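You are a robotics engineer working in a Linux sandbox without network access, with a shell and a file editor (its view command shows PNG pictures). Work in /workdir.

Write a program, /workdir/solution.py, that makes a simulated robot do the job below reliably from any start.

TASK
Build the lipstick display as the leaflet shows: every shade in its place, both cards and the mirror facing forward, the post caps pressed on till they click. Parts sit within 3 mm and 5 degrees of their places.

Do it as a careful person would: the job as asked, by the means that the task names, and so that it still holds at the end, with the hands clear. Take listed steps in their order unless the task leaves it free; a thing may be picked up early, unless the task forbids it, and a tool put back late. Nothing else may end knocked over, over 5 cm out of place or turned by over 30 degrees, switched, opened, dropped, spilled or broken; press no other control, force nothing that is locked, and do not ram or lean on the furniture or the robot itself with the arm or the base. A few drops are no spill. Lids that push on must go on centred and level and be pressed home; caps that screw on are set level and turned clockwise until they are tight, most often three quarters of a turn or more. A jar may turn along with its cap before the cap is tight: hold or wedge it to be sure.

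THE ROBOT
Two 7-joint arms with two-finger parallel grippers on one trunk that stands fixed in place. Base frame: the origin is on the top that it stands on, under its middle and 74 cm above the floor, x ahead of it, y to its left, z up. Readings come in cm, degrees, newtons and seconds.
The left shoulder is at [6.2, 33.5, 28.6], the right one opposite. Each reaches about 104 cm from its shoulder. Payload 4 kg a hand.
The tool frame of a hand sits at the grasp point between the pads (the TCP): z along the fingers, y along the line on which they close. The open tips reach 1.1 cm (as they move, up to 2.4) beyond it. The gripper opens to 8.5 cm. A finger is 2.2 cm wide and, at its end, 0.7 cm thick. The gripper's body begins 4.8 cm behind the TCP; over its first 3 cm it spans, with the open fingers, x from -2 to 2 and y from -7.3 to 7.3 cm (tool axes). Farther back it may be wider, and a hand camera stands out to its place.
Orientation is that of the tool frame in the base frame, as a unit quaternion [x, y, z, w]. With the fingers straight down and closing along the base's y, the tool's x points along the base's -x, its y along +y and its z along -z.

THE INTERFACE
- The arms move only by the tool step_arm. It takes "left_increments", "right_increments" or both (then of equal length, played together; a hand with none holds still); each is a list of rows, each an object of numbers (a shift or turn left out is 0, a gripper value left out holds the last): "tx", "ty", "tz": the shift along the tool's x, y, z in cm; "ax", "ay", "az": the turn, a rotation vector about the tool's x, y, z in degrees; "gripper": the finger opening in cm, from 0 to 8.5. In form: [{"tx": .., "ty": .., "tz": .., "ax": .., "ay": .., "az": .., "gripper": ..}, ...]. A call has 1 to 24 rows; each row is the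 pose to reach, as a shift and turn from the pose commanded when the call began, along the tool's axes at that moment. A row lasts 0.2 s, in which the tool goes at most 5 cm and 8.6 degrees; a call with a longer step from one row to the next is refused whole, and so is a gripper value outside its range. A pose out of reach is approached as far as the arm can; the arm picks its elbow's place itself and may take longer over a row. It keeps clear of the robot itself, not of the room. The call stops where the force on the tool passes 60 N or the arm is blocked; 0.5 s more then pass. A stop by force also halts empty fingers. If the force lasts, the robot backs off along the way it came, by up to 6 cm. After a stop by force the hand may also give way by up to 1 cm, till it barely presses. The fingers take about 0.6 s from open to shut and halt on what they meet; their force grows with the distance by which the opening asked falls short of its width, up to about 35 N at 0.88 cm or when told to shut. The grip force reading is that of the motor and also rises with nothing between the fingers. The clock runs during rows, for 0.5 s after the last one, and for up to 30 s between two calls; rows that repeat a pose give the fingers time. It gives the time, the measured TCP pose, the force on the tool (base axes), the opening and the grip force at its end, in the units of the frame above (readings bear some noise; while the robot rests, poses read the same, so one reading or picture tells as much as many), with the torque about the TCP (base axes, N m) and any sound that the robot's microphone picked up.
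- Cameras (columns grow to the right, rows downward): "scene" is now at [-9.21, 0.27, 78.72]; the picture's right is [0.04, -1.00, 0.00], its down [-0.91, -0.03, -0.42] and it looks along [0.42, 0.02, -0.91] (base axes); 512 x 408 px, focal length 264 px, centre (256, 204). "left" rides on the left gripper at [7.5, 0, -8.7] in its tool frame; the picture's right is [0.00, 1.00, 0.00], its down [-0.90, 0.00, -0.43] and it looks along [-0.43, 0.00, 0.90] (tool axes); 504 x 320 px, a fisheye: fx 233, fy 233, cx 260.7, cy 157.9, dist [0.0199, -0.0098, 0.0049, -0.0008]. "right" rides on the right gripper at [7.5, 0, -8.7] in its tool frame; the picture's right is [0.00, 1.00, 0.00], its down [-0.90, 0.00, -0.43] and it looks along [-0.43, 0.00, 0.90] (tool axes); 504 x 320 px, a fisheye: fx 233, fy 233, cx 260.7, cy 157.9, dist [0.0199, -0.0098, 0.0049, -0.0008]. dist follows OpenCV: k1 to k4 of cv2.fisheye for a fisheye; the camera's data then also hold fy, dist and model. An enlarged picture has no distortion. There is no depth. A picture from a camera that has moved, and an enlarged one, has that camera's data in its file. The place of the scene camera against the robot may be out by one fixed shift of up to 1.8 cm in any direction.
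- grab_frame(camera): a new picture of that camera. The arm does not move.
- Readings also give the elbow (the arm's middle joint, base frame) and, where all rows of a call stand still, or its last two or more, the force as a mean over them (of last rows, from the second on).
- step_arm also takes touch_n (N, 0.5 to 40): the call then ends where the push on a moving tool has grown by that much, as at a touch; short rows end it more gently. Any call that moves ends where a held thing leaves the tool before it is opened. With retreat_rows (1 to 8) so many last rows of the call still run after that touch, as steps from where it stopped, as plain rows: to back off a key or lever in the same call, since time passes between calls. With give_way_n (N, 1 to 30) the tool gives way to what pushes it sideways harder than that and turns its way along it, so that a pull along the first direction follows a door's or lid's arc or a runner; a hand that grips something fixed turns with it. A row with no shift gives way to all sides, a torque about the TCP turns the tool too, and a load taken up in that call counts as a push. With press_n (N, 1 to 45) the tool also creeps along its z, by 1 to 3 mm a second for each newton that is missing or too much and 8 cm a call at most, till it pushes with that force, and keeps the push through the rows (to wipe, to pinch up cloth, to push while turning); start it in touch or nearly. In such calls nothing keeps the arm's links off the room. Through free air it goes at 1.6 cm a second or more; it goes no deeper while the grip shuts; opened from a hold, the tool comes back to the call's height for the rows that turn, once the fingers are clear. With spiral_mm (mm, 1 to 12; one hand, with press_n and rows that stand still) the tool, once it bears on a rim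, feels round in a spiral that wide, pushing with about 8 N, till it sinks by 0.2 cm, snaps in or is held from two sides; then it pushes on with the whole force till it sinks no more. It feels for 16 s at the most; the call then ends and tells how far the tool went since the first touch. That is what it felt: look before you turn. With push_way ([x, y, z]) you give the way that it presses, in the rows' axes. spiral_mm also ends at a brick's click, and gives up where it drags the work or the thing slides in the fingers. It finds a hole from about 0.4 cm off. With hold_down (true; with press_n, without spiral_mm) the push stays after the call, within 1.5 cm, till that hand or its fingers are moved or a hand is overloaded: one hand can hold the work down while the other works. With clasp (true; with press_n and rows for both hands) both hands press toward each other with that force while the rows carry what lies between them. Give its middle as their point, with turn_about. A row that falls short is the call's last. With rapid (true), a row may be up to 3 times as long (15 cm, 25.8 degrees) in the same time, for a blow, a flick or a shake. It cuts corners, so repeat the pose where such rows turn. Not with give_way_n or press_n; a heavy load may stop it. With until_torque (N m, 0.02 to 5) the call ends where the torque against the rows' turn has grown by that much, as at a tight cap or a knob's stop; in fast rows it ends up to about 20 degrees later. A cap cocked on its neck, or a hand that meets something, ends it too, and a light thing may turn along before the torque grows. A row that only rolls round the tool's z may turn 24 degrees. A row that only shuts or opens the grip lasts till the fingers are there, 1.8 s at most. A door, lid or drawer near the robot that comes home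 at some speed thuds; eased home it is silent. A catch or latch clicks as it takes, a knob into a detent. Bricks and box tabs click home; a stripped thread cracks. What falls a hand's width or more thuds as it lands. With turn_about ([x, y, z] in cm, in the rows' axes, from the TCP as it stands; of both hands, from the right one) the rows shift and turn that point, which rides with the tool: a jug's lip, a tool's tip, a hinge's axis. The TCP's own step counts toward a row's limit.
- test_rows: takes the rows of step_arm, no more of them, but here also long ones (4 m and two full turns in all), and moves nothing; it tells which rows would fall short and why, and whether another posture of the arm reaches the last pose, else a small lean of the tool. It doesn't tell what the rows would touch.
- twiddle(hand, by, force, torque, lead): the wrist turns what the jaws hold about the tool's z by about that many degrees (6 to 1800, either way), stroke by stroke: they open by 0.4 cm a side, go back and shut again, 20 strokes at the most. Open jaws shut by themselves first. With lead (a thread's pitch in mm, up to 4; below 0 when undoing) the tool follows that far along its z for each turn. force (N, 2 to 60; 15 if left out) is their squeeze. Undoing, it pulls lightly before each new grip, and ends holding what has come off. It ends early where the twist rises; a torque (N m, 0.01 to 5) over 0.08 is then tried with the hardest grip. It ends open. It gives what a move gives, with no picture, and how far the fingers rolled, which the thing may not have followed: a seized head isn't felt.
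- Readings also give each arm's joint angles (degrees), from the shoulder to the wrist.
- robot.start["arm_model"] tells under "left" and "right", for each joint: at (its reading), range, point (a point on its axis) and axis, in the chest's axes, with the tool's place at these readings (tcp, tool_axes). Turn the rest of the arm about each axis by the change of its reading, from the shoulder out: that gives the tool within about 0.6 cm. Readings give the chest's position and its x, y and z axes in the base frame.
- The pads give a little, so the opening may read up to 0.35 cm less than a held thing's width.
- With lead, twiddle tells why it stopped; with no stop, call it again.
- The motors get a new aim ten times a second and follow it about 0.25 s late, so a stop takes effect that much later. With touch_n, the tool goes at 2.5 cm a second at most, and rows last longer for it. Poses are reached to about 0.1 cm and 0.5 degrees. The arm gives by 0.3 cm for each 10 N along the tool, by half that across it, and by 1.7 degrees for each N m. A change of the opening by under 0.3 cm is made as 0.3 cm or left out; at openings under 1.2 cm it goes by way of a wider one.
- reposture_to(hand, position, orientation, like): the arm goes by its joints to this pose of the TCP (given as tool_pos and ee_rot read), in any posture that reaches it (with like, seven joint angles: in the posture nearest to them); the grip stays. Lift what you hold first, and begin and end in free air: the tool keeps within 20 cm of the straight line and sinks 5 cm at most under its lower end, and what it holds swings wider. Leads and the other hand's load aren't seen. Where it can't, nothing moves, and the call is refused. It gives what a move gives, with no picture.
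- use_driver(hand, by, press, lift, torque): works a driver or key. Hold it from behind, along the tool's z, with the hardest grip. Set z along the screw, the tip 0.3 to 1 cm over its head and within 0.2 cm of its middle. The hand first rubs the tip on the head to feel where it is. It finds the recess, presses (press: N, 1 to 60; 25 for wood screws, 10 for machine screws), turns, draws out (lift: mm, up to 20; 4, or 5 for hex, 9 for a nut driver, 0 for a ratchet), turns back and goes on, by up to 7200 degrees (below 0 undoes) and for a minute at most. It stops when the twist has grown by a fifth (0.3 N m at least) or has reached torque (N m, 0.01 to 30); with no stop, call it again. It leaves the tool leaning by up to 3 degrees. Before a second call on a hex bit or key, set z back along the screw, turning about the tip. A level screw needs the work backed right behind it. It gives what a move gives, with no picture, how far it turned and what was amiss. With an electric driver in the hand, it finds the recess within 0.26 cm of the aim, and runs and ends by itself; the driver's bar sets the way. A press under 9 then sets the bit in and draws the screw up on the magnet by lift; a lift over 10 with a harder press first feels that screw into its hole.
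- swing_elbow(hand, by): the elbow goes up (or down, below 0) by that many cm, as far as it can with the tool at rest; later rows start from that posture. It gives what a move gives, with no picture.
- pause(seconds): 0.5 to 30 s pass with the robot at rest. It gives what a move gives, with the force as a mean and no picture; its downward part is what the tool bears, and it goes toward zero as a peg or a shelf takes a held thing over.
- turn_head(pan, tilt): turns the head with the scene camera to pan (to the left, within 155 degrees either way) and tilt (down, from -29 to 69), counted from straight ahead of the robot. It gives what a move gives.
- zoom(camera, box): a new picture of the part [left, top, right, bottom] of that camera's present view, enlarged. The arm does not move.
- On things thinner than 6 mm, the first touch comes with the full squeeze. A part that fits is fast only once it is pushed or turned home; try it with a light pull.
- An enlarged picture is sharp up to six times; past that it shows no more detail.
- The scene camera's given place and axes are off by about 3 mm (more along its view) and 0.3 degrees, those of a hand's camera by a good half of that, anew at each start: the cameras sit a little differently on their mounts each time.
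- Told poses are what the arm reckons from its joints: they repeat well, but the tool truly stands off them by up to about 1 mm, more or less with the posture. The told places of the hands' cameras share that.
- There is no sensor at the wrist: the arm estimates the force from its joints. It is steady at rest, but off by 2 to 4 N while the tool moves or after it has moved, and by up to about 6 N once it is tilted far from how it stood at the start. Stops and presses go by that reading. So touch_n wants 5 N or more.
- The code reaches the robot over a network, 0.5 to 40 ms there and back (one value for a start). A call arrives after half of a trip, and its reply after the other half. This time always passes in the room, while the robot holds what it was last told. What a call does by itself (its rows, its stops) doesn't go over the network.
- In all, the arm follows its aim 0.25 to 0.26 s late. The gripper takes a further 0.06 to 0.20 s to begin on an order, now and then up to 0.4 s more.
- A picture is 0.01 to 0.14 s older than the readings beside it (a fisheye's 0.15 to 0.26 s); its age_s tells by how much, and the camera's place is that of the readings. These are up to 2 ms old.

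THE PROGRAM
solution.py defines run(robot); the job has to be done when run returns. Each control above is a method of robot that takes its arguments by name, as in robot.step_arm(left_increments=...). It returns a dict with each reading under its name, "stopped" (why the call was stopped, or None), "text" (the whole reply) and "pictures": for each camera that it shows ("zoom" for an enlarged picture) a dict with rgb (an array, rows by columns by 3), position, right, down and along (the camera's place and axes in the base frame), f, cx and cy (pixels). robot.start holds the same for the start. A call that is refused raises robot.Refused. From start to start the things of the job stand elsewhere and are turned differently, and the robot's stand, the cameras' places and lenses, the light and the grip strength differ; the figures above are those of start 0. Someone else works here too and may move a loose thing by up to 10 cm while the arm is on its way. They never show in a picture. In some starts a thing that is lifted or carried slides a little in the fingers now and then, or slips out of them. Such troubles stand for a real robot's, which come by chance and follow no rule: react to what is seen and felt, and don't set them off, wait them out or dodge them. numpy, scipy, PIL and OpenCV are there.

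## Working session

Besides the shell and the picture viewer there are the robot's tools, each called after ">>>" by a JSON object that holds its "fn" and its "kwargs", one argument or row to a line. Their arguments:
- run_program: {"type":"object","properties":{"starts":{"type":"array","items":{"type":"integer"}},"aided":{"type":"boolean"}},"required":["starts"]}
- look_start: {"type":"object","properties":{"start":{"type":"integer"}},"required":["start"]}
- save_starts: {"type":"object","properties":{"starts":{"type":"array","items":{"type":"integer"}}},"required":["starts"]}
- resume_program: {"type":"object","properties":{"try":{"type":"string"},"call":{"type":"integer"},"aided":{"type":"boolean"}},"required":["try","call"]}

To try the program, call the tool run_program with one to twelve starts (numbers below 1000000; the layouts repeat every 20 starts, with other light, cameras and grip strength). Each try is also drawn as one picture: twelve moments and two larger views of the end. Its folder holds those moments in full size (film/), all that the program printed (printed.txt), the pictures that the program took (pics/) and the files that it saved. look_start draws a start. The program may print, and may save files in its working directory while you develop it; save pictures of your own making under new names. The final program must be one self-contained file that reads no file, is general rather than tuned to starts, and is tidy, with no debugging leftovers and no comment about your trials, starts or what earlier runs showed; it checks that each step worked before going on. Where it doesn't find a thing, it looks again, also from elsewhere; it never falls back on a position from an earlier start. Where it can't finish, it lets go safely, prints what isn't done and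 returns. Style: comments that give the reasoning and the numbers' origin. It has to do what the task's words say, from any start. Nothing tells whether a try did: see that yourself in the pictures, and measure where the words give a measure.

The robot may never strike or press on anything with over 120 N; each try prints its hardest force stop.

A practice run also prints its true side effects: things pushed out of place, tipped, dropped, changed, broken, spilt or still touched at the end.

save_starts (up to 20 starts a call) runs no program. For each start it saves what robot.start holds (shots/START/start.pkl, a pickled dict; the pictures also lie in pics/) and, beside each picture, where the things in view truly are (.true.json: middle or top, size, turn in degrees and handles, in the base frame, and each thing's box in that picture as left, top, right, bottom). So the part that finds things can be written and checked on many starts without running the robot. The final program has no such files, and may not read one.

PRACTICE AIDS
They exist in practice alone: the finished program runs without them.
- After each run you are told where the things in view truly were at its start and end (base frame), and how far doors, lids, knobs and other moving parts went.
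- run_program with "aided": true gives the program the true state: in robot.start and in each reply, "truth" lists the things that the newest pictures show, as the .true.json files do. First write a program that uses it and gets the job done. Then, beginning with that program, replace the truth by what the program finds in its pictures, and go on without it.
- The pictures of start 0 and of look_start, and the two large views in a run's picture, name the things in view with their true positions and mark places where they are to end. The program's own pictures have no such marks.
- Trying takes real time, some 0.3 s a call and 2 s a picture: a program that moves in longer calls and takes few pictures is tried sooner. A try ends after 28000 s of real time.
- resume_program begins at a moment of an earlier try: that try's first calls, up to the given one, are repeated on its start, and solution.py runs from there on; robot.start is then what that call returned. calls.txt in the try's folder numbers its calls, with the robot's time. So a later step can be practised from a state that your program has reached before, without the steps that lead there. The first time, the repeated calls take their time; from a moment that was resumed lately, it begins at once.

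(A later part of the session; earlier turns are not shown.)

```bash
cd /workdir && cat src/i_scene.py
```

```text
# ---------------------------------------------------------------------------------------------------------------------
# The robot in its scene: travelling and looking
# ---------------------------------------------------------------------------------------------------------------------

SURVEY_HEIGHT = 36.0
CARRY_STEP = 1.0    # 5 cm/s: a post that is dropped at over 12 cm/s has the energy to topple
SEEN = 0.4          # a thing that is in view shows 0.6 to 0.9 of its edges


def nearest(views, frame):
    """The three views that show a place from nearest."""
    place = frame[:3, 3]
    return sorted((view for view in views if view.holds(view.pixels(place))), key=lambda view: norm(view.eye - place))[:3]


def best_of(fits):
    return max(fits, key=lambda result: result[1])


def level(frame):
    """The upright frame at the same place."""
    return shift(*frame[:3, 3])


def facing_robot(thing, frame):
    """Of the turns that give a standing thing the same shape, the one with its face nearest to the robot."""
    yaw = yaw_of(frame)
    return frame @ turn(z=wrap(yaw, thing.period) - yaw) if thing.period and not lies(frame) else frame


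@dataclass
class Hold:
    arm: Arm
    thing: Thing
    grip: np.ndarray        # the thing's pose in the tool frame
    width: float
    rests: list             # where it was taken from, and where else it may come to rest if it slips out

    @property
    def pose(self):
        return self.arm.pose @ self.grip

    def hand_at(self, frame):
        return frame @ inverse(self.grip)


class Scene:
    def __init__(self, robot):
        self.arms = [Arm(robot, side) for side in ("left", "right")]
        self.base, self.rack, self.leaflet = base(), rack(), leaflet()
        self.posts, self.mirror = [post(), post()], mirror()
        self.header, self.strip = card("header card", 21.7, HEADER_HEIGHT, 2.6), card("shade strip", 21.6, 3.8, 1.3)
        self.riser, self.pot, self.caps = riser(), pot(), [cap(), cap()]
        self.glosses = [gloss(shade) for shade in GLOSS_SHADES]
        self.lipsticks = [lipstick(shade) for shade in LIPSTICK_SHADES]
        self.racked = [*self.posts, self.mirror, self.header, self.strip]
        self.loose = [self.riser, *self.glosses, *self.lipsticks, self.pot, *self.caps]
        self.body = robot_body(self.arms)
        self.things = [self.body, self.base, self.rack, self.leaflet, *self.racked, *self.loose]
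        self.working = None     # the arm that is not parked
        self.hold = None
        self.done = set()       # the parts that are in their places
        self.first_views = []   # those of the survey
        self.bare = None        # how much each cell of the table looked bare in the survey
        self.table = None       # an outline that is known to lie on the table
        self.barred = {ROOMY: [], TIGHT: []}        # arms with poses that they have turned out not to reach

    def cloud(self, *without):
        return cloud_of(thing for thing in self.things if thing not in without)

    def screens(self, *without):
        return [solid for thing in self.things if thing.pose is not None and thing not in without
                for solid in placed(thing.solids, thing.pose)]

    def engage(self, arm):
        """Only one arm is over the table at a time."""
        if self.working not in (None, arm):
            self.park(self.working)
        self.working = arm

    def can_go(self, arm, stops, solids, cloud, rooms=ROOMY):
        """Whether roomy ways lead from stop to stop, and the robot itself finds them within reach."""
        route = [arm.pose]
        for stop in stops:
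            way = next(ways(arm, route[-1], stop, solids, cloud, rooms), None)
            if way is None:
                return False
            route += way + [stop]
        self.engage(arm)
        return arm.reaches(route[1:])

    def move(self, arm, way, **options):
        """A move through free air: nothing may stop it."""
        stopped = arm.follow(way, **options)
        self.check_hold()
        if stopped:
            raise Trouble(f"the {arm.side} arm was stopped: {stopped}")

    def check_hold(self):
        """The opening of a good hold stays the same within 0.1 cm."""
        if (hold := self.hold) and hold.arm.width < hold.width - 0.15:
            hold.arm.rest(1)        # the fingers may still be closing
            if hold.arm.width > 0.15:
                hold.width = hold.arm.width
                raise Trouble(f"the {hold.thing.name} has shifted in the fingers")
            self.hold = None
            below = [frame for frame in hold.rests if norm((frame - hold.pose)[:2, 3]) < 3]
            raise Lost(f"the {hold.thing.name} has slipped out of the fingers",
                       *below or [shift(z=-hold.pose[2, 3]) @ hold.pose])

    def travel(self, arm, goal, opening=None):
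        """Goes up, across and down to the goal, on a way that the robot has found within reach beforehand."""
        self.engage(arm)
        load = placed(self.hold.thing.solids, self.hold.grip) if self.hold else []
        solids = moving_hand_solids(arm.width, arm.width if opening is None else opening) + load
        choices = itertools.islice(ways(arm, arm.pose, goal, solids, self.cloud(), ROOMY + TIGHT), 8)
        way = next((way for way in choices if arm.reaches(way + [goal])), None)
        for barred in self.barred.values():     # till it has arrived
            barred.append((arm, goal))
        if way is None:
            raise Trouble(f"the {arm.side} arm finds no free way")
        self.move(arm, way[:1])
        self.move(arm, way[1:], step=CARRY_STEP if self.hold else 4.0, grip=opening)
        arm.raise_elbow()
        self.move(arm, [way[-1], goal], step=2.5)
        for barred in self.barred.values():
            barred.pop()
        arm.rest()

    def go_to_any(self, hands, opening):
        """Brings a hand to the one of these poses that is easiest to get to; tells whether there was one."""
        cloud = self.cloud()
        choices = [(strain(arm, hand, opening, cloud) + 3 * (arm is not self.working)
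                    + norm(turn_of(inverse(arm.pose) @ hand)) / 180, arm, hand) for arm in self.arms for hand in hands]
        for cost, arm, hand in sorted(choices, key=lambda choice: choice[0])[:6]:
            if cost < 8 and self.can_go(arm, [hand], hand_solids(opening), cloud):
                self.travel(arm, hand, opening)
                return True
        return False

    def park(self, arm):
        """Out to the side, so far that the elbow leans away from the other arm."""
        self.travel(arm, shift(4, 72 * arm.sign, SURVEY_HEIGHT) @ fingers_down(-90 * arm.sign), WIDE)
        self.working = None

    def sweep(self, arm):
        """Views of this arm's half of the table."""
        self.travel(arm, shift(2, 57 * arm.sign, SURVEY_HEIGHT) @ fingers_down(-90 * arm.sign), WIDE)
        views = arm.look_round()
        for x, y in ((28, 60), (28, 44), (28, 28), (28, 12), (28, -4), (10, 12)):
            self.travel(arm, shift(x, y * arm.sign, SURVEY_HEIGHT) @ fingers_down(90 * arm.sign), WIDE)
            views += arm.look_round()
        return views

    def survey(self):
        for arm in self.arms:
            self.move(arm, [shift(z=SURVEY_HEIGHT - arm.pose[2, 3]) @ arm.pose])
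        self.park(self.arms[1])
        views = {arm: self.sweep(arm) for arm in self.arms}
        chart = Chart(sum(views.values(), []))
        for thing, reach in ((self.base, 6), (self.rack, 6), (self.leaflet, 30)):
            score, thing.pose = chart.search(thing.patches, [turn(z=yaw) for yaw in range(-reach, reach + 1, 2)])[0]
            if score < 0.4:
                raise Trouble(f"the {thing.name} is not to be seen")
        self.fill_rack()
        for arm in self.arms[::-1]:
            self.calibrate(arm, views[arm], arm is self.arms[-1])
        self.first_views = views = sum(views.values(), [])
        self.rack.pose, _ = fit(self.rack.solids, self.rack.pose, views, (0.8, 0.8, 0, 0, 0, 3))
        self.fill_rack()
        chart = Chart(views)
        for thing in self.loose:
            guesses = chart.search(thing.patches, thing.stances(), self.taken(thing), 3)
            found, quality = self.likeliest(thing, guesses, views)
            thing.pose = facing_robot(thing, found) if quality > SEEN else None
        self.bare = chart.layer("bare", 0)
        # The floor may have the table's colour, but whatever lies between the things' feet is table.
        feet = self.cloud()
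        self.table = cv2.convexHull(feet[feet[:, 2] < 1, :2].astype(np.float32))

    def fill_rack(self):
        for thing, place in zip(self.racked, RACK_PLACES):
            thing.pose = self.rack.pose @ shift(*place, RACK_FLOOR)

    def calibrate(self, arm, survey, first):
        """Finds how the camera sits on the hand, from views of the base with the hand turned all ways."""
        views, solids = [], self.base.solids
        self.engage(arm)
        for yaw, height in itertools.product(QUARTERS, (20, 32)):
            hand = self.base.pose @ shift(z=height) @ fingers_down(yaw) @ shift(x=height / 5 - 6)
            if strain(arm, hand, WIDE, self.cloud()) < 4 and clearance(hand_solids(WIDE), hand, self.cloud(), 2.5) > 2.2 \
                    and self.can_go(arm, [hand], hand_solids(WIDE), self.cloud(), ROOMY + TIGHT):
                self.travel(arm, hand, WIDE)
                views.append(arm.look(carry(self.base.pose, lattice((-8.5, 8.5), (-14, 14), [BASE_TOP]))))
        views += [view for view in survey if view.holds(view.pixels(self.base.pose[:3, 3]), -100)]
        seen = []
        for view in views:
            own, _ = fit(solids, self.base.pose, [view], (0.9, 0.9, 0, 0, 0, 1.5))
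            own, quality = fit(solids, own, [view], (0.2, 0.2, 0.5, 0.3, 0.3, 0.3))
            if quality > 0.45:
                seen.append(Edges(view, solids, own, 0.2))
                seen[-1].match(own, 0.03)
        if len(seen) < 4:
            raise Trouble("the base is not seen well enough to check the cameras")
        start = self.base.pose

        def misses(x):
            frame = moved(start, (*x[:2], 0, 0, 0, x[2]))
            return np.concatenate([edges.misses(frame, moved(edges.view.camera, x[3:])) for edges in seen])

        x = least_squares(misses, np.zeros(9), loss="soft_l1", f_scale=0.015).x
        found = moved(start, (*x[:2], 0, 0, 0, x[2]))
        if first:
            self.base.pose = found
        arm.offset = self.base.pose[:3, 3] - found[:3, 3]
        arm.mount = moved(arm.mount, x[3:])
        for view in survey:
            view.camera = shift(*arm.offset) @ moved(view.camera, x[3:])

    def taken(self, thing):
        """Where this thing cannot stand on the table, as something else is there."""
        others = [other for other in self.loose + self.racked if other is not thing and other.pose is not None]
        return [solid for other in others for solid in placed(other.solids[:1], other.pose)] + \
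            placed([box(18, 33, -1, 30)], self.base.pose) + placed([box(11, 25, -1, 30)], self.rack.pose) + \
            placed([box(16, 42, -1, 30, x=8)], self.leaflet.pose) + \
            [drum(9, -1, 30, *arm.shoulder[:2]) for arm in self.arms] + [drum(9, -1, 30), box(18, 5, -1, 30, x=-2)]

    def settle(self, thing, guess, views, reach, twist, lift=0):
        """The pose of a resting thing, which can only be off by a shift and a turn about the vertical. With a lift it
        may also be higher, and aslant if it lies."""
        way = guess[:3, np.argmax(thing.size)]
        frame = level(guess @ shift(*thing.middle)) @ turn(z=bearing_of(way) if abs(way[2]) < 0.9 else 0)
        twist = 0 if thing.period == 0 and abs(guess[2, 2]) > 0.99 else twist
        found, quality = fit(placed(thing.solids, inverse(frame) @ guess), frame, views,
                             (reach, reach, lift, 0, 10 * lift * (abs(way[2]) < 0.9), twist), self.screens(thing))
        return found @ inverse(frame) @ guess, quality

    def likeliest(self, thing, guesses, views):
        """Of guesses scored by colour, the one that its edges bear out best, and the share of them that is found."""
        best = 0.0, None, 0.0
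        for score, guess in sorted(guesses, key=lambda guess: -guess[0]):
            if score > max(best[0], 0.15):
                found, quality = self.settle(thing, guess, nearest(views, guess), 0.6, 15 if thing.period == 90 else 6)
                best = max(best, (score * quality, found, quality), key=lambda result: result[0])
        return best[1:]

    def look_at(self, arm, thing, frame, margin=0.6):
        return arm.look(carry(frame, thing.corners + margin * np.sign(thing.corners - thing.middle)))


# ---------------------------------------------------------------------------------------------------------------------
# Finding a thing again that has been moved or has fallen
# ---------------------------------------------------------------------------------------------------------------------

SURE = 0.5          # the share of edges from which on a thing is believed to be where nothing else vouches for it


def propped(thing, stance):
    """The stance on the table and on base or rack; a thing that lies may also have one end up on something."""
    way = stance[:3, np.argmax(thing.size)]
    frames = [stance, shift(z=BASE_TOP - 0.15) @ stance]
    for pitch in (10, -10, 22, -22, 36, -36) if abs(way[2]) < 0.5 and thing.size.max() > 5 else ():
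        frame = turn(*pitch * cross(way, UP)) @ stance
        frames.append(shift(*-carry(frame, thing.middle)[:2], -carry(frame, thing.skin)[:, 2].min()) @ frame)
    return frames


class Finder(Scene):
    def circle_round(self, thing, spot):
        """Close views of a spot from three sides, slanting by about 20 degrees so that they tell heights."""
        views, reach = [], thing.size.max() / 2 + 4
        for side in (0, 120, 240):
            cameras = [shift(*spot, 27) @ turn(z=side + aside) @ shift(x=-12) for aside in (0, 30, -30)]
            if self.go_to_any([camera @ fingers_down(yaw) @ shift(x=-CAMERA_MOUNT[0, 3])
                               for camera in cameras for yaw in (0, 40, -40, 80, -80)], WIDE):
                views.append(self.working.look(circle(reach, 1, *spot)))
        return views

    def parts_in_view(self, thing, margin):
        """The solids of the robot and of the other parts, grown by a margin for their shadows."""
        return [solid for other in [self.body] + self.racked + self.loose if other is not thing and other.pose is not None
                for solid in placed(other.solids, other.pose, margin)]

    def guesses(self, thing, spot, views):
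        """The likeliest ways in which a thing may rest near a spot."""
        step = min(45 / thing.size.max(), 15)       # its ends move by 0.4 cm from one turn to the next
        stances = [frame for stance in thing.resting([(0, 0), *thing.sides[:3]], step) for frame in propped(thing, stance)]
        found = sorted(scan(thing.solids, stances, views, spot, self.parts_in_view(thing, 0.1)), key=lambda guess: -guess[0])
        middles = [carry(frame, thing.middle) for _, frame in found]
        free = np.min([solid.gaps(middles) for solid in self.screens(thing) if solid.half.all()], axis=0) > 0.2
        found = list(itertools.compress(found, free))[:60]
        found = sorted(found, key=lambda guess: -max(guess[0], 0) * agreement(thing, guess[1], views))
        return [frame for _, frame in found[:10]]

    def identify(self, thing, frames, views):
        """Takes the pose near one of the frames that the views bear out, if there is one, and tells whether there is."""
        def best(frames):
            fits = [self.settle(thing, frame, views, 0.5, 6, 0.6) for frame in frames]
            return max(fits, key=lambda fit: agreement(thing, fit[0], views)
                       * max(support([*thing.solids, *thing.marks], fit[0], views, self.screens(thing)), 0))

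        if len(views) < 2 or not len(frames):
            return False
        found, quality = best(frames)
        if thing.marks:
            pivot = thing.solids[0].frame
            flips = [pivot @ turn(y=flip) @ inverse(pivot) for flip in (0, 180)[:1 + lies(found)]]
            found, quality = best([found @ flip @ turn(z=roll) for flip in flips for roll in QUARTERS])
        if quality > SURE and agreement(thing, found, views) > 0.24:
            thing.pose = found if thing.marks else facing_robot(thing, found)
            return True
        return False

    def find(self, thing):
        """Looks for a lost thing at its haunts, then wherever the table has changed, then wherever its colours show."""
        if thing.haunts and self.identify(thing, thing.haunts, self.circle_round(thing, thing.haunts[0][:2, 3])):
            return
        chart = Chart([view for arm in self.arms for view in self.sweep(arm)])
        self.check_neighbours(chart.views)
        emptied = [solid for other, place in zip(self.racked, RACK_PLACES)
                   for solid in placed(other.solids, self.rack.pose @ shift(*place, RACK_FLOOR), 0.2)]
        spots = chart.changes(self.first_views, self.parts_in_view(thing, 0.8) + emptied)[:5]
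        if thing.patches:
            spots += [frame[:2, 3] for _, frame in chart.search(thing.patches, thing.stances(), self.taken(thing), 3)]
        for spot in spots:
            views = self.circle_round(thing, spot)
            if self.identify(thing, self.guesses(thing, spot, views), views):
                return
        raise Trouble(f"the {thing.name} is nowhere to be seen")

    def check_neighbours(self, views):
        """A thing that falls may knock over others; those that the views miss at their places count as lost."""
        for thing in self.loose:
            if thing.pose is not None and thing not in self.done and len(near := nearest(views, thing.pose)) > 1:
                if self.settle(thing, thing.pose, near, 0.5, 3)[1] < SEEN:
                    thing.pose, thing.haunts = None, (thing.pose,)
```

```bash
cd /workdir && cat src/j_handler.py src/k_job.py
```

```text
# ---------------------------------------------------------------------------------------------------------------------
# Taking and placing
# ---------------------------------------------------------------------------------------------------------------------

# The holes leave 0.06 cm a side, about what a picture tells. A foot that lands on the rim is lifted and tried again at
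# these offsets along and across the camera's view; along it, a picture tells least.
HOPS = sorted(itertools.product((0, 0.1, -0.1, 0.2, -0.2, 0.3, -0.3), (0, 0.07, -0.07, 0.14, -0.14)),
              key=lambda hop: norm(np.multiply(hop, (0.7, 1))))[:21]


def hovers(thing, hand, opening):
    """The heights over a grasp from which the hand looks at a thing: over all parts, just over this one, and round it."""
    tips = lowest(finger_solids(opening), hand)
    over_all, over_it = OVER_PARTS + 0.5 - tips, carry(thing.pose, thing.corners)[:, 2].max() + 1.5 - tips
    return [over_all, over_it, 0] if over_all > over_it + 2.5 else [max(over_all, over_it), 0]


class Handler(Finder):
    def choose(self, thing, places):
        """A plan whose ways are free and that the robot itself finds within reach, or None. Tight ways come last."""
        cloud = self.cloud(thing)
        for rooms, barred in self.barred.items():
            for _ in range(12):
                if (plan := plan_move(self.arms, thing, thing.pose, places, cloud, barred)) is None:
                    break
                pick, put = thing.pose @ plan.spin @ plan.grasp.hand, plan.place @ plan.grasp.hand
                solids = hand_solids(plan.opening) + placed(thing.solids, inverse(plan.grasp.hand))
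                if self.can_go(plan.arm, [pick, put], solids, cloud, rooms):
                    return plan
                barred.append((plan.arm, put if self.can_go(plan.arm, [pick], solids, cloud, rooms) else pick))
        return None

    def take(self, thing, plan):
        """Comes down on a thing in stages with a look at each, since it may be moved while the arm is on its way."""
        arm, grasp = plan.arm, plan.spin @ plan.grasp.hand
        rises = hovers(thing, thing.pose @ grasp, plan.opening)
        self.travel(arm, shift(z=rises[0]) @ thing.pose @ grasp, plan.opening)
        for last, rise in zip([None] + rises, rises):
            if last:
                self.move(arm, [shift(z=last) @ thing.pose @ grasp])
                self.move(arm, [shift(z=rise) @ thing.pose @ grasp], step=0.5, touch_n=8)
                arm.rest()
            reach = 0.3 if last or thing not in self.loose else 0.7
            twist = 1 if thing not in self.loose else 3 if last or thing.period != 90 else 10
            found, quality = self.settle(thing, thing.pose, [self.look_at(arm, thing, thing.pose, 1.0)], reach, twist)
            if quality < SEEN:
                raise Lost(f"the {thing.name} is no longer where it was", thing.pose)
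            thing.pose = found
        self.move(arm, [thing.pose @ grasp])
        arm.squeeze(0)
        arm.rest()
        width, view = arm.width, self.look_at(arm, thing, thing.pose)
        found, quality = self.settle(thing, thing.pose, [view], 0.15, 0)
        if abs(width - plan.grasp.width) > 0.2 or quality < SEEN:
            arm.squeeze(plan.opening)
            raise Lost(f"the fingers closed to {width:.1f} cm, not on the {thing.name}", thing.pose)
        self.hold = Hold(arm, thing, inverse(view.hand) @ found @ plan.spin, width, [found @ plan.spin])
        thing.pose = None
        self.move(arm, [shift(z=3) @ arm.pose], step=0.6)

    def regard(self):
        """Looks how the held thing sits now, since it can slide down between the pads and swing about them. Tells
        whether it is seen there; a card, edge-on, counts as seen."""
        hold = self.hold
        self.check_hold()
        view, screens = self.look_at(hold.arm, hold.thing, hold.pose), self.screens()
        pads = level(view.hand @ shift(z=finger_reach(hold.width) - 0.9)) @ turn(z=yaw_of(view.hand))
        sits = inverse(pads) @ hold.pose
        solids = placed(hold.thing.solids, sits)
        slide, swing = hold.thing.slack
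        reach = (0, 0.1, slide / 12, 0.3, swing / 10, 0.2)
        found, quality = fit(solids, pads, [view], reach, screens)
        if slide:
            slid, _ = fit(solids, pads, [view], (0, 0, slide, 0, swing, 0), screens)
            slid, better = fit(solids, slid, [view], reach, screens)
            if better > quality + 0.02:         # in doubt it has not moved
                found, quality = slid, better
        if quality > SEEN:
            hold.grip = inverse(view.hand) @ found @ sits
        return quality > SEEN or not slide

    def sight(self, place, depth, holders):
        """The place as this hand's camera sees it from here; each posture has its own error of up to 1 mm."""
        if not holders:
            return place
        hold, frame = self.hold, level(place)
        foot = hold.thing.corners[:, :2].max(0)
        view = hold.arm.look(carry(place, lattice(*np.outer(foot + 4, (1, -1)), [depth])))
        solids = [solid for holder in holders for solid in placed(holder.solids, inverse(frame) @ holder.pose)]
        found, quality = fit(solids, frame, [view], (0.2, 0.2, 0, 0, 0, 0.2 * (foot.max() > 5)),
                             self.screens(*holders) + placed(hold.thing.solids, hold.pose))
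        return found @ inverse(frame) @ place if quality > 0.5 else place

    def overhang(self):
        """How far along itself the held card's end is off. That end is the first step in colour along the top edge: it
        measures 4 or more in the smooth picture, and shade on the card stays under 1.3."""
        hold, steps = self.hold, np.arange(-1.5, 1.5, 0.02)
        view = self.look_at(hold.arm, hold.thing, hold.pose, 1.5)
        side, (_, end, top) = np.sign(carry(inverse(hold.pose), view.eye)[1]), hold.thing.corners.max(0)
        colours = sample(view.smooth, view.pixels(carry(hold.pose, lattice([0], side * (end + steps), [top])))[None])[0]
        slope = norm(colours[4:] - colours[:-4])
        first = np.argmax(slope > 2)
        return side * steps[first + np.argmax(slope[first:first + 8]) + 2] if slope[first] > 2 else 0.0

    def level_out(self, rim, narrow):
        """Sets a card down beside its slot: that swings it level between the pads and tells its height. On the narrow
        tops of the posts one end may find no hold, which shows as a touch that comes late."""
        hold, arm, beside = self.hold, self.hold.arm, rim @ shift(x=-0.62)      # midway from groove to post's face
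        self.move(arm, [hold.hand_at(shift(z=2.5) @ beside)])
        arm.touch(hold.hand_at(shift(z=-0.4 if narrow else -1.5) @ beside), 0.15, TOUCH + 2)
        arm.rest()
        self.check_hold()
        late = rim[2, 3] - hold.pose[2, 3]
        print(hold.thing.name, "levelled at", (inverse(beside) @ hold.pose)[:3, 3].round(2), round(self.overhang(), 2))
        if narrow and late > 0.17:
            raise Trouble(f"the {hold.thing.name} hangs askew")
        hold.grip = inverse(arm.pose) @ shift(z=late) @ hold.pose @ shift(y=self.overhang())
        self.move(arm, [shift(z=1) @ arm.pose], step=0.5)

    def sink(self, aim, depth):
        """Lowers the held thing from just over the rim till it touches; tells whether that is on the floor."""
        hold, arm, narrow = self.hold, self.hold.arm, depth == GROOVE
        foot = hold.thing.corners[hold.thing.corners[:, 2] < 1]
        entered = depth - (1.5 if narrow else 0.6)
        for height, step, touch in ((entered, 0.1, TOUCH), (-0.6, 0.2, TOUCH), (-0.6, 0.1, 2 * TOUCH)):
            if arm.touch(hold.hand_at(shift(z=height) @ aim), step, touch) or height < 0 or arm.reply["stopped"]:
                arm.rest()
                self.regard()
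                gap = carry(hold.pose, foot)[:, 2].max() - aim[2, 3]
                print(hold.thing.name, "foot at", (inverse(level(aim)) @ hold.pose)[:3, 3].round(2), round(gap, 2))
                if gap < 0.45 or gap > depth - 0.3:
                    return gap < 0.45
            elif narrow and abs(self.overhang()) > 0.1:     # it swings under 4 N, which is too little to feel
                raise Trouble(f"the {hold.thing.name} has caught with one end")
        return False

    def lower(self, place, depth, holders=()):
        """Brings the held thing down into a hole of this depth; returns where it then stands."""
        hold, arm = self.hold, self.hold.arm
        hold.rests += [place, shift(z=depth) @ place]
        self.travel(arm, hold.hand_at(shift(z=depth + 2.5) @ place))
        self.regard()
        for hop in [(0, 0)] + HOPS:
            if not any(hold.thing.slack):
                self.level_out(shift(z=depth) @ self.sight(place, depth, holders), depth == GROOVE)
            self.move(arm, [hold.hand_at(shift(z=depth + 1) @ place)])
            arm.rest()
            if not self.regard():
                raise Trouble(f"the {hold.thing.name} is not seen between the fingers")
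            seen = self.sight(place, depth, holders)
            aim = shift(*carry(turn(z=yaw_of(arm.pose)), (*hop, 0))) @ seen
            for height in (0.7, 0.4):       # the second move makes up for what the first has missed
                self.move(arm, [hold.hand_at(shift(z=depth + height) @ aim)])
            if self.sink(aim, depth):
                return seen
            self.move(arm, [shift(z=max(place[2, 3] + depth + 2.5 - hold.pose[2, 3], 0.5)) @ arm.pose], step=0.6)
        raise Trouble(f"the {hold.thing.name} does not go in")

    def let_go(self, place, away=(0, 0, 1)):
        """Opens the fingers, draws back and checks that the thing rests at its place."""
        (arm, thing, width), self.hold = (self.hold.arm, self.hold.thing, self.hold.width), None
        thing.pose = place
        arm.squeeze(float(np.clip(width + LET_GO, 1.3, WIDE)))      # under 1.2 cm the fingers go by way of a wider opening
        if thing is self.mirror and width > 1.2:        # held by its stem, it has its disc right over the fingers
            self.move(arm, [arm.pose @ shift(z=-1.5)], step=0.5)
        self.move(arm, [shift(*np.multiply(away, 7)) @ arm.pose], step=1.0)
        arm.rest()
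        view = self.look_at(arm, thing, place)
        found, quality = self.settle(thing, place, [view], *(0.7, 4) if lies(place) else (0.25, 1))
        if quality < SEEN:
            raise Lost(f"the {thing.name} does not rest where it was let go", place)
        thing.pose = found
        return view

    def set_down(self, place):
        """Lowers the held thing till it touches a flat top, and lets it go."""
        hold, arm = self.hold, self.hold.arm
        hold.rests.append(place)
        self.travel(arm, hold.hand_at(shift(z=2.5) @ place))
        self.regard()
        self.move(arm, [hold.hand_at(shift(z=1) @ place)])
        if not arm.touch(hold.hand_at(shift(z=-1.5) @ place)):
            self.check_hold()
            raise Trouble(f"the {hold.thing.name} does not touch down")
        self.let_go(place)

    def free_spots(self, thing, stances):
        """Spot by spot, the poses in which the thing has room on the bare table. Spots on the way from the thing to
        where both arms work best come first."""
        def roomy(frame):
            cells = ((carry(frame, thing.skin)[:, :2] - TABLE_LOW) / Chart.CELL).astype(int)
            return all(cv2.pointPolygonTest(self.table, (x, y), True) > 2 for x, y, _ in carry(frame, thing.corners)) \
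                and self.bare[tuple(cells.T)].mean() > 0.6 and clearance(thing.solids, shift(z=1) @ frame, cloud, 3.1) > 3

        cloud, here = self.cloud(thing), (self.hold or thing).pose[:2, 3]
        spots = lattice(range(12, 60, 5), range(-55, 60, 5), [0])[:, :2]
        for x, y in spots[np.argsort(norm(spots - (24, 0)) + 0.7 * norm(spots - here))]:
            if poses := list(filter(roomy, (shift(x, y) @ stance for stance in stances))):
                yield poses

    def stop_over(self, thing, stances, onward):
        """Sets a thing on a free spot in one of the stances, from where it can be brought on to one of the places
        that onward tells for that pose. Tells whether there was such a spot."""
        cloud = self.cloud(thing)
        for poses in itertools.islice(self.free_spots(thing, stances), 30):
            while plan := self.choose(thing, poses):
                if plan_move(self.arms, thing, plan.place, onward(plan.place), cloud, self.barred[ROOMY]):
                    self.take(thing, plan)
                    self.set_down(plan.place)
                    return True
                poses = [frame for frame in poses if frame is not plan.place]
        return False

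    def fetch(self, thing, place):
        """Takes a thing so that it can be brought to the place, and returns that as the grasp turns it. If no one
        grasp will do, it is first stood on a free spot; if it lies in a tight place, it is even first laid on one."""
        places, upright = [place @ spin for spin in thing.spins()], [turn(z=yaw) for yaw in range(0, 360, 30)]
        flat = thing.resting([side for side in thing.sides if side[0] == 90], 30)
        stand_up = partial(self.stop_over, thing, upright, lambda _: places)
        lay_out = partial(self.stop_over, thing, flat, lambda at: [shift(*at[:2, 3]) @ stance for stance in upright])
        # Standing it up first squares a thing and shows its sides, but the mirror's stem is rather thin to stand on.
        plan = None if thing.fallen and thing is not self.mirror else self.choose(thing, places)
        if plan is None and (thing in self.loose or thing.fallen):
            if stand_up() or thing.fallen and lay_out() and stand_up():
                if thing.marks:
                    self.identify(thing, [thing.pose], self.circle_round(thing, thing.pose[:2, 3]))
                plan = self.choose(thing, places)
        if plan is None:
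            raise Trouble(f"no arm can bring the {thing.name} to its place")
        self.take(thing, plan)
        return plan.place

    def put_back(self, thing):
        """Frees the hand: the held thing goes back to where it was taken from, or else onto a free spot."""
        home = self.hold.rests[0]
        in_rack = thing in self.racked and abs(home[2, 3] - RACK_FLOOR) < 0.2 and not lies(home)
        stance = shift(*-carry(home, thing.middle)[:2], -carry(home, thing.skin)[:, 2].min()) @ home
        spots = (poses[0] for poses in self.free_spots(thing, [stance]))
        for place in itertools.chain([home], itertools.islice(spots, 20)):
            try:
                return self.let_go(self.lower(home, RACK_TOP - RACK_FLOOR)) if in_rack and place is home else self.set_down(place)
            except Trouble:
                if not self.hold:
                    raise
        raise Trouble(f"the {thing.name} cannot be set down")


# ---------------------------------------------------------------------------------------------------------------------
# The job
# ---------------------------------------------------------------------------------------------------------------------

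ROUNDS = 5          # how often a part is tried


def stands_at(frame, place):
    return norm((frame - place)[:3, 3]) < 0.3 and tilt_of(frame) < 3


class Builder(Handler):
    @property
    def clicks(self):
        return sum(arm.clicks for arm in self.arms)

    def insert(self, thing, place, depth, holders):
        if not stands_at(thing.pose, place):        # one that slips out over its hole may drop in
            self.let_go(self.lower(self.fetch(thing, place), depth, holders))

    def into_base(self, thing, spot, yaw=0, rim=BASE_TOP):
        self.insert(thing, self.base.pose @ shift(*spot, FLOOR) @ turn(z=yaw), rim - FLOOR, [self.base])

    def into_riser(self, thing, hole):
        self.insert(thing, self.riser.pose @ shift(*hole, RISER_TOP - HOLE), HOLE, [self.riser])

    def slide_header(self, thing):
        left, right = (post.pose[:3, 3] for post in self.posts)
        middle = shift(*(left + right) / 2) @ turn(z=bearing_of(left - right) - 90)
        self.insert(thing, middle @ shift(z=POST_TOP - GROOVE), GROOVE, self.posts)

    def cap_post(self, thing, holder, clicks):
        """Sets a cap on its peg and presses it with the shut fingertips till there are more clicks than before."""
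        self.insert(thing, holder.pose @ shift(z=POST_TOP), PEG, [holder])
        over = level(thing.pose) @ shift(z=CAP_TOP + finger_reach(0) + 3)
        if not self.go_to_any([over @ fingers_down(yaw) for yaw in range(0, 360, 30)], 0.0):
            raise Trouble("no hand gets over the post cap")
        arm = self.working
        top = shift(z=-3) @ arm.pose
        self.move(arm, [shift(z=0.6) @ top])
        arm.touch(shift(z=-0.5) @ top)
        for force in (15, 25, 35, 45):
            if self.clicks == clicks:
                arm.press(force)
        self.move(arm, [shift(z=5) @ top], step=1.0)
        if self.clicks == clicks:
            raise Lost("the post cap did not click", thing.pose)

    def set_riser(self, thing):
        """The header card leaves no room for an upright hand over the riser's recess. So the riser goes in leaning
        forward, as deep as the recess takes it that way, and slides home when it is let go."""
        home = self.base.pose @ shift(*RISER_PLACE, FLOOR)
        if stands_at(thing.pose, home):
            return
        entry = self.base.pose @ shift(*RISER_PLACE, BASE_TOP) @ shift(x=-2.05) @ turn(y=-8.6) @ shift(2, 0, -0.85)
        place = self.fetch(thing, entry)
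        hold, arm = self.hold, self.hold.arm
        hold.rests += [home, place]
        self.travel(arm, hold.hand_at(shift(-0.5, 0, 2) @ place))
        self.regard()
        place = self.sight(place, 1, [self.base])
        self.move(arm, [hold.hand_at(shift(z=1.2) @ place)])
        arm.touch(hold.hand_at(place))
        view = self.let_go(home, (-0.2, 0, 1.2))
        found, _ = best_of(fit(thing.solids, frame, [view], (0.2, 0.1, 0.5, 2, 4, 0.3), self.screens(thing))
                           for frame in (thing.pose, entry))
        if not stands_at(found, home):
            thing.pose = found
            raise Trouble("the gloss riser has not slid home")

    def steps(self):
        """The leaflet's seven steps. Each gives its parts, each with how it goes in, and the parts that it rests on."""
        yield {post: partial(self.into_base, spot=spot, yaw=yaw, rim=SOCKET_TOP)
               for post, spot, yaw in zip(self.posts, SOCKETS, (0, 180))}, []
        yield {self.header: self.slide_header}, self.posts
        for cap, post in zip(self.caps, self.posts):
            yield {cap: partial(self.cap_post, holder=post, clicks=self.clicks)}, [self.header]
        yield {self.riser: self.set_riser}, []
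        yield {gloss: partial(self.into_riser, hole=hole) for gloss, hole in zip(self.glosses, RISER_HOLES)}, [self.riser]
        for parts in (zip((self.mirror, self.strip, self.pot), (MIRROR_PLACE, STRIP_PLACE, POT_PLACE)),
                      zip(self.lipsticks, RINGS)):
            yield {thing: partial(self.into_base, spot=spot) for thing, spot in parts}, []

    def works(self, task, thing):
        """Runs a task on a part. If it goes wrong, that is told and the hand rises clear."""
        try:
            task(thing)
            return True
        except Trouble as trouble:
            print(f"Trouble: {trouble}.")
            if isinstance(trouble, Lost):
                thing.pose, thing.haunts = None, trouble.haunts
            if (arm := self.working) and arm.pose[2, 3] < 2 * OVER_PARTS:
                arm.follow([shift(z=np.clip(arm.headroom(arm.pose), 0, 5)) @ arm.pose], step=1.0)
            return False

    def attempt(self, thing, action):
        """Tries to put in one part. After a failure the hand is freed, and lost parts are looked for at once, lest the
        hand knock them over."""
        known = [other for other in self.loose if other is not thing and other.pose is not None]
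        if thing.pose is not None and self.works(action, thing):
            self.done.add(thing)
        if self.hold and not self.works(self.put_back, thing) and self.hold:
            raise Trouble("the hand cannot be freed")
        for other in [thing] + known:
            if other.pose is None:
                self.works(self.find, other)

    def build(self):
        """Works through the steps; within one, a part that fails waits till the others are out of its way. What is
        still left at the end is tried again, as the table is clear by then."""
        self.survey()
        for parts, supports in itertools.chain(self.steps(), self.steps()):
            barred = {thing: {ROOMY: [], TIGHT: []} for thing in parts}
            for _, thing in itertools.product(range(ROUNDS), parts):
                if thing not in self.done and self.done.issuperset(supports):
                    self.barred = barred[thing]
                    self.attempt(thing, parts[thing])
        self.engage(None)


def run(robot):
    builder = Builder(robot)
    try:
        builder.build()
    except Trouble as trouble:
        print(f"Trouble: {trouble}.")
    missing = [thing.name for thing in builder.racked + builder.loose if thing not in builder.done]
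    print(f"Not done: {', '.join(missing)}." if missing else "The display is built.")
```

```bash
cd /workdir/dev && for f in mk.sh spy.py from.py resume.py cfg.py inject.py exp_drop2.py ed.py brief.sh idt.py idv.py; do echo "--- $f"; cat $f; done; ls ../runs | tail -30
```

```text
--- mk.sh
#!/bin/bash
cd /workdir; cat src/*.py dev/spy.py "$@" > solution.py; python3 -m py_compile solution.py && echo ok
--- spy.py


# ---- development logging (not part of the final program)
import sys, pickle, traceback, builtins, re, time
np.set_printoptions(precision=2, suppress=True, linewidth=200)
LOG = open('log.txt', 'w'); STATE = dict(n=0, t=0, k=0); FITS = []
def log(*a):
    builtins.print(f"[{STATE['n']} {STATE['t']:.0f}s]", *a, file=LOG, flush=True)
def print(*a):
    log('PRINT', *a)
    if any(w in str(a[0]) for w in ('Not done', 'CRASH', 'display')): builtins.print(*a)
def ps(F): return f"{F[:3,3]} yaw {yaw_of(F):.1f} tilt {tilt_of(F):.1f}"
class Spy:
    def __init__(s, r): s._r = r
    def __getattr__(s, k):
        a = getattr(s._r, k)
        if k in ('start', 'Refused'): return a
        def f(**kw):
            r = a(**kw); STATE['n'] += 1; STATE['t'] = r.get('time', STATE['t'])
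            side = kw.get('hand') or ('left' if 'left_increments' in kw else 'right')
            extra = [l for l in r['text'].split('\n') if not re.match(r'(time|left_|right_|chest|head pan|left joints allow|right joints allow)', l) and l.strip()]
            if k == 'step_arm':
                rows = kw[side + '_increments']; opts = {o: v for o, v in kw.items() if 'incr' not in o and o != 'push_way'}
                if opts or r['stopped'] or len(rows) == 1 and rows[0].get('gripper') == 0 or extra:
                    log(' step', side[0], len(rows), opts, 'pos', np.array(r[side + '_tool_pos']), 'F', np.array(r[side + '_ft_force']).round(1), np.array(r[side + '_ft_torque']), 'w', r[side + '_grip_width'], r[side + '_gripper_force'], '|', ' / '.join(extra).replace('the force on the tool changed by as much as was asked', 'TOUCH').split('; the commanded pose')[0][:300], 'HEARD' * ('heard' in r['text']))
            elif k == 'test_rows':
                if 'every row' not in r['text']: log(' test', r['text'][:300])
            elif k in ('reposture_to',) or r.get('stopped') or k != 'zoom' and 'sound' in r['text'].lower(): log(' ', k, ' / '.join(extra)[:200], np.round(STATE.get(side, 0)), '->', np.round(r.get(side + '_joint angles', 0)), 'moved', np.array(r.get(side + '_tool_pos', 0)) - kw.get('position', 0))
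            for s_ in ('left', 'right'): STATE[s_] = r.get(s_ + '_joint angles', STATE.get(s_))
            if r.get('truth'): STATE['truth'] = r['truth']
            return r
        return f
_fit = fit
def true_gap(th, F):
    if th is None or not STATE.get('truth'): return ''
    words = th.name.split(); mid = carry(F, (th.corners.min(0) + th.corners.max(0)) / 2)
    c = [o for o in STATE['truth'] if all(w in o['name'].split() for w in words)]
    if not c: return ''
    o = min(c, key=lambda o: norm(np.array(o['centre']) - mid))
    return f"TRUE gap {np.array(o['centre']) - mid} tilt {o.get('tilt')} yaw {o.get('yaw')}"
def pack(v):
    return {k: (v.rgb.astype('uint8') if k == 'rgb' else getattr(v, k)) for k in ('rgb', 'focal', 'middle', 'camera', 'hand', 'opening')}
PACKS = {}
def fit(solids, frame, views, reach, screens=(), **kw):
    F, q = _fit(solids, frame, views, reach, screens, **kw)
    f = sys._getframe(1)
    if f.f_code.co_name == '<genexpr>': f = f.f_back
    who = f.f_code.co_name; L = f.f_locals
    th = L.get('thing') or getattr(L.get('hold'), 'thing', None)
    d = inverse(L['pads'] if who == 'regard' else frame) @ F
    if who != 'calibrate' and not (who == 'settle' and any(n in [x.name for x in traceback.extract_stack()] for n in ('guesses', 'identify', 'check_neighbours'))):
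        T = F @ L['sits'] if who == 'regard' else F @ inverse(frame) @ L['guess'] if who == 'settle' else None
        who = f.f_back.f_code.co_name if who == 'settle' else who + '/' + f.f_back.f_back.f_code.co_name if who == 'regard' else who
        gap = true_gap(th, T) if T is not None else ''
        if not (who.startswith('regard') and reach[2] > 1):
            log(f' fit#{len(FITS)}', who, getattr(th, 'name', ''), 'd', d[:3, 3], turn_of(d), 'q', round(q, 2), gap)
        for v in views[:3]:
            if not hasattr(v, 'packed'): v.packed = pack(v)
        FITS.append(dict(who=who, name=getattr(th, 'name', ''), solids=[(s.shape, s.frame, s.half, s.sharp, s.bevel) for s in solids], frame=frame, result=F, reach=reach, q=q, T=T, gap=gap,
                         screens=[(s.shape, s.frame, s.half, s.sharp, s.bevel) for s in screens], views=[v.packed for v in views[:3]]))
    return F, q
_regard = Handler.regard
def regard(self):
    h = self.hold; before = h.pose; ok = _regard(self); d = inverse(level(before) @ turn(z=yaw_of(h.arm.pose))) @ h.pose @ inverse(before) @ level(before) @ turn(z=yaw_of(h.arm.pose))
    log(' REGARD', h.thing.name, 'foot moved', d[:3, 3], turn_of(d), true_gap(h.thing, h.pose)); return ok
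Handler.regard = regard
_plan_move = plan_move
def plan_move(arms, thing, *a, **kw):
    p = _plan_move(arms, thing, *a, **kw)
    if sys._getframe(1).f_code.co_name != 'choose' or not p: return p
    if p: log('PLAN', thing.name, ps(thing.pose), '->', p.arm.side, 'pick yaw', round(yaw_of(thing.pose @ p.spin @ p.grasp.hand)), 'to', p.place[:3, 3].round(), round(tilt_of(p.place)), 'put yaw', round(yaw_of(p.place @ p.grasp.hand)), 'lean', round(180 - tilt_of(p.grasp.hand)), 'cost', round(p.cost, 1))
    else: log('PLAN', thing.name, ps(thing.pose), 'none')
    return p
_calibrate = Scene.calibrate
def calibrate(self, arm, *a):
    _calibrate(self, arm, *a); d = inverse(CAMERA_MOUNT) @ arm.mount
    log('CAL', arm.side, d[:3, 3], turn_of(d), 'offset', arm.offset, 'base', ps(self.base.pose))
Scene.calibrate = calibrate
_run = run
def run(robot):
    t0 = time.process_time(); pickle.dump(robot.start, open('start.pkl', 'wb'))
    try: _run(Spy(robot))
    except Exception: print('CRASH', traceback.format_exc()[-1500:])
    import resource; log('cpu', round(time.process_time() - t0), 'MB', resource.getrusage(resource.RUSAGE_SELF).ru_maxrss // 1000)
    pickle.dump(FITS, open('fits.pkl', 'wb'))

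_find = Finder.find
def find(self, thing):
    try: _find(self, thing)
    finally:
        log('FIND', thing.name, 'none' if thing.pose is None else ps(thing.pose) + ' ' + true_gap(thing, thing.pose),
            [(o['centre'], o['tilt']) for o in STATE.get('truth', []) if all(w in o['name'].split() for w in thing.name.split())])
Finder.find = find

_identify = Finder.identify; IDS = []
def identify(self, thing, frames, views):
    ok = _identify(self, thing, frames, views)
    log(f'IDENT#{len(IDS)}', thing.name, len(views), len(frames), ps(frames[0]) if len(frames) else '', '->', ok and ps(thing.pose) + ' ' + true_gap(thing, thing.pose))
    d = dict(name=thing.name, guess=frames[0] if len(frames) else None, spot=STATE.get('spot'), ok=ok, views=[pack(v) for v in views], things=[t.pose for t in self.things], index=self.things.index(thing), truth=STATE.get('truth'))
    pickle.dump(d, open(f'id{len(IDS)}.pkl', 'wb')); IDS.append(0)
    return ok
Finder.identify = identify
_circle_round = Finder.circle_round
def circle_round(self, thing, spot):
    STATE['spot'] = spot; log('CIRCLE', thing.name, spot); return _circle_round(self, thing, spot)
Finder.circle_round = circle_round
_travel = Scene.travel
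def travel(self, arm, goal, *a):
    _travel(self, arm, goal, *a); d = inverse(goal) @ arm.pose
    if norm(d[:3, 3]) > 0.3 or norm(turn_of(d)) > 1: log(' TRAVEL off', d[:3, 3], turn_of(d))
Scene.travel = travel

_attempt = Builder.attempt
def attempt(self, thing, action):
    if not os.path.exists('views.pkl'): pickle.dump(dict(views=[pack(v) for v in self.first_views], bare=self.bare, table=self.table), open('views.pkl', 'wb'))
    pickle.dump(dict(poses=[t.pose for t in self.things], done=[self.things.index(t) for t in self.done], working=self.working and self.working.side,
                     arms=[dict(mount=a.mount, offset=a.offset, bias=a.bias, aim=a.aim, clicks=a.clicks) for a in self.arms]), open(f"state{STATE['n']}.pkl", 'wb'))
    log('ATTEMPT', thing.name); _attempt(self, thing, action)
import os
Builder.attempt = attempt
--- from.py
FROM=('035_start46',355)
--- resume.py

# resumes from a saved state: FROM = (run folder, call)
def survey(self):
    folder = f'/workdir/runs/{FROM[0]}'; s = pickle.load(open(f'{folder}/state{FROM[1]}.pkl', 'rb')); v = pickle.load(open(f'{folder}/views.pkl', 'rb'))
    for t, p in zip(self.things, s['poses']): t.pose = p
    self.done = {self.things[i] for i in s['done']}
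    for a, d in zip(self.arms, s['arms']):
        a.__dict__.update(d)
        if a.side == s['working']: self.working = a
    def unpack(d):
        w = View.__new__(View); w.__dict__ = dict(d); w.likenesses = {}; return w
    self.first_views, self.bare, self.table = [unpack(d) for d in v['views']], v['bare'], v['table']
Scene.survey = survey
_init = Arm.__init__
def init(self, robot, side):
    st = pickle.load(open('/workdir/shots/0/start.pkl', 'rb')) if not os.path.exists(f'/workdir/runs/{FROM[0]}/start.pkl') else pickle.load(open(f'/workdir/runs/{FROM[0]}/start.pkl', 'rb'))
    now = robot.start
    class R: start = {**st, **{k: v for k, v in now.items() if k != 'pictures'}}
    _init(self, R, side); self.robot = robot
Arm.__init__ = init
--- cfg.py
SEED=1; WHICH=('post','mirror','pink gloss','red gloss','pot','red lip','purple lip'); SHARE=(0.05,0.5); SKIP=('strip','orange','beige','purple gloss','pink lip','brown')
--- inject.py


# drops on purpose, to practise the recovery
DROPPED = set(); RNG = np.random.default_rng(SEED)
_move = Scene.move
def move(self, arm, way, **options):
    h = self.hold
    if h and len(way) > 3 and sys._getframe(1).f_code.co_name == 'travel' and h.thing not in DROPPED and any(w in h.thing.name for w in WHICH):
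        DROPPED.add(h.thing); k = max(int(len(way) * RNG.uniform(*SHARE)), 1)
        if k > 1: arm.follow(way[:k - 1], step=1.0)
        start = arm.pose; rows = arm.rows([between(start, way[k - 1], s / 4) for s in range(1, 9)], start)
        for r in rows[3:]: r['gripper'] = h.width + 0.8
        arm.note(arm.call('step_arm', **{arm.side + '_increments': rows})); arm.aim = arm.pose; arm.squeeze(0)
        log('NOTE dropped', h.thing.name, ps(h.pose)); self.check_hold()
    _move(self, arm, way, **options)
Scene.move = move
_steps = Builder.steps
def steps(self):
    for parts, supports in _steps(self):
        yield {t: a for t, a in parts.items() if not any(w in t.name for w in SKIP)}, supports
Builder.steps = steps
ROUNDS = 2
--- exp_drop2.py


RNG = np.random.default_rng(int(time.time()))
def drop(self, thing, place, depth, t):
    """carries it as lower() does and loses it t seconds into the carry"""
    place = self.fetch(thing, place); hold = self.hold; arm = hold.arm; goal = hold.hand_at(shift(z=depth + 2.5) @ place)
    way = next(ways(arm, arm.pose, goal, hand_solids(0.3) + placed(thing.solids, hold.grip), self.cloud(), ROOMY + TIGHT))
    P = [arm.pose]
    for g, step in [(way[0], 4.0)] + [(w, 1.0) for w in way[1:]]:
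        n = max(int(np.ceil(rows_apart(P[-1], g, step))), 1); a = P[-1]; P += [between(a, g, (i + 1) / n) for i in range(n)]
    k = min(int(t / 0.2), len(P) - 5)
    if k > 8: arm.follow(P[1:k - 7], step=4.0); P = P[k - 8:]; k = 8
    rows = arm.rows(P[1:k + 5], arm.pose)
    for r in rows[k:]: r['gripper'] = 1.25
    arm.note(arm.call('step_arm', **{arm.side + '_increments': rows})); arm.aim = arm.pose; arm.rest(1.5)
    log('NOTE dropped', thing.name, round(t, 1), ps(hold.pose)); self.hold = None; arm.follow([shift(z=8) @ arm.pose]); return hold
def build(self):
    self.survey()
    left, right = (post.pose[:3, 3] for post in self.posts)
    drop(self, self.header, shift(*(left + right) / 2) @ shift(z=POST_TOP - GROOVE), GROOVE, RNG.uniform(0, 4.5))
    drop(self, self.strip, self.base.pose @ shift(*STRIP_PLACE, FLOOR), 1.8, RNG.uniform(0, 4.5))
    self.travel(self.working, shift(30, 20, 32) @ fingers_down(90), WIDE)
    v = self.working.look(lattice((15, 55), (-5, 50), [0])); Image.fromarray(v.rgb).save('end.png')
    log('NOTE', [(o['name'], o['centre'], o['tilt'], o['yaw']) for o in STATE['truth'] if any(w in o['name'] for w in ('card', 'strip', 'mirror'))])
from PIL import Image
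Builder.build = build
--- ed.py
def edit(p,*pairs):
    p='/workdir/'+p; s=open(p).read()
    for a,b in zip(pairs[::2],pairs[1::2]):
        assert a in s,(p,a)
        s=s.replace(a,b)
    open(p,'w').write(s)
def span(p,first,after,new):
    p='/workdir/'+p; s=open(p).read(); a=s.index(first); b=s.index(after,a+1) if after else len(s)
    open(p,'w').write(s[:a]+new+s[b:])
--- brief.sh
#!/bin/bash
for f in /workdir/runs/$1*/log.txt; do echo "== $(basename $(dirname $f))"; grep -h "Trouble\|FIND\|NOTE\|CRASH\|cpu\|none\|TRAVEL\|thud" $f | sed 's/  */ /g' | cut -c1-${2:-150}; done
--- idt.py
# test of guesses+identify on stored close views
from sv import *
FIT=G["fit"]; import dry,time; G["fit"]=FIT
from dataclasses import replace
b=Builder(dry.FakeRobot(0)); rng=np.random.default_rng(0); ims=[]
for f in sorted(sum((glob.glob(f'{ROOT}/runs/{r}*/id*.pkl') for r in sys.argv[2:]),[]),key=lambda f:(f.split('/')[-2],int(f.split('id')[-1][:-4]))):
    d=pickle.load(open(f,'rb'))
    if not any(d['name'].endswith(w) for w in sys.argv[1].split(',')) or len(d['views'])<2: continue
    for t,p in zip(b.things,d['things']): t.pose=p
    th=b.things[d['index']]; old=th.pose; th.pose=None; mid=carry(d['guess'],th.middle)
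    c=[o for o in d['truth'] if all(w in o['name'].split() for w in th.name.split()) and norm(np.array(o['centre'][:2])-mid[:2])<3]
    if not c and not (d['ok'] and 'cap' in th.name) and not f.endswith(('026_start8/id29.pkl','026_start8/id41.pkl')) and not os.environ.get('ALL'): continue
    V=[unpack(v) for v in d['views']]; spot=(np.array(c[0]['centre'][:2]) if c else mid[:2])+rng.uniform(-2,2,2); t0=time.time()
    fr=b.guesses(th,spot,V); t1=time.time(); ok=b.identify(th,fr,V)
    F=th.pose if ok else fr[0]; gap=(np.array(c[0]['centre'])-carry(F,th.middle)).round(1) if c else ''
    print(f.split('/')[-2][:3],f.split('start')[-1][:-4],th.name,ok,gap,round(tilt_of(F)),c and c[0]['tilt'],'old',old is not None and f"{norm(F[:3,2]-old[:3,2]):.1f} {norm(F[:3,0]-old[:3,0])*(th.period==360):.1f}",'agree',np.round([agreement(replace(th,tells=[p]),F,V) for p in th.tells],2),'q',round(b.settle(th,F,V,.1,1)[1],2),f'{t1-t0:.1f}s',flush=True)
--- idv.py
from sv import *
FIT=G["fit"]; import dry,time; G["fit"]=FIT
from dataclasses import replace
b=Builder(dry.FakeRobot(0)); rng=np.random.default_rng(0); ims=[]
for a in sys.argv[1:]:
    r,n=a.split(':'); d=pickle.load(open(f'{ROOT}/runs/{r}/id{n}.pkl','rb'))
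    for t,p in zip(b.things,d['things']): t.pose=p
    th=b.things[d['index']]; th.pose=None; V=[unpack(v) for v in d['views']]
    spot=d['spot'] if 'spot' in d else carry(d['guess'],th.middle)[:2]
    fr=b.guesses(th,spot,V); R=[]
    for f in fr[:8]:
        F,q=b.settle(th,f,V,.5,6,.6); s=support([*th.solids,*th.marks],F,V,b.screens(th)); ag=agreement(th,F,V)
        print(a,th.name,carry(f,th.middle).round(1),round(tilt_of(f)),'->',carry(F,th.middle).round(1),round(tilt_of(F)),'q',round(q,2),'sup',round(s),'ag',round(ag,3)); R.append((ag*s,F))
    F=max(R,key=lambda r:r[0])[1]
    for v in (V*3)[:3]: im=draw(v,th.solids,F,1.5,crop=30); ims.append(cv2.resize(im,None,fx=300/max(im.shape),fy=300/max(im.shape)))
save(tile(ims,6),'a.png')
025_start24
026_start1
026_start2
026_start5
026_start8
027_start36
027_start37
027_start38
027_start39
028_start37
029_start37
030_start37
031_start37
032_start37
033_start37
034_start40
034_start41
034_start42
034_start43
034_start44
035_start45
035_start46
035_start47
036_start46
037_start46
038_start46
039_start46
040_start46
041_start46
042_start46
```

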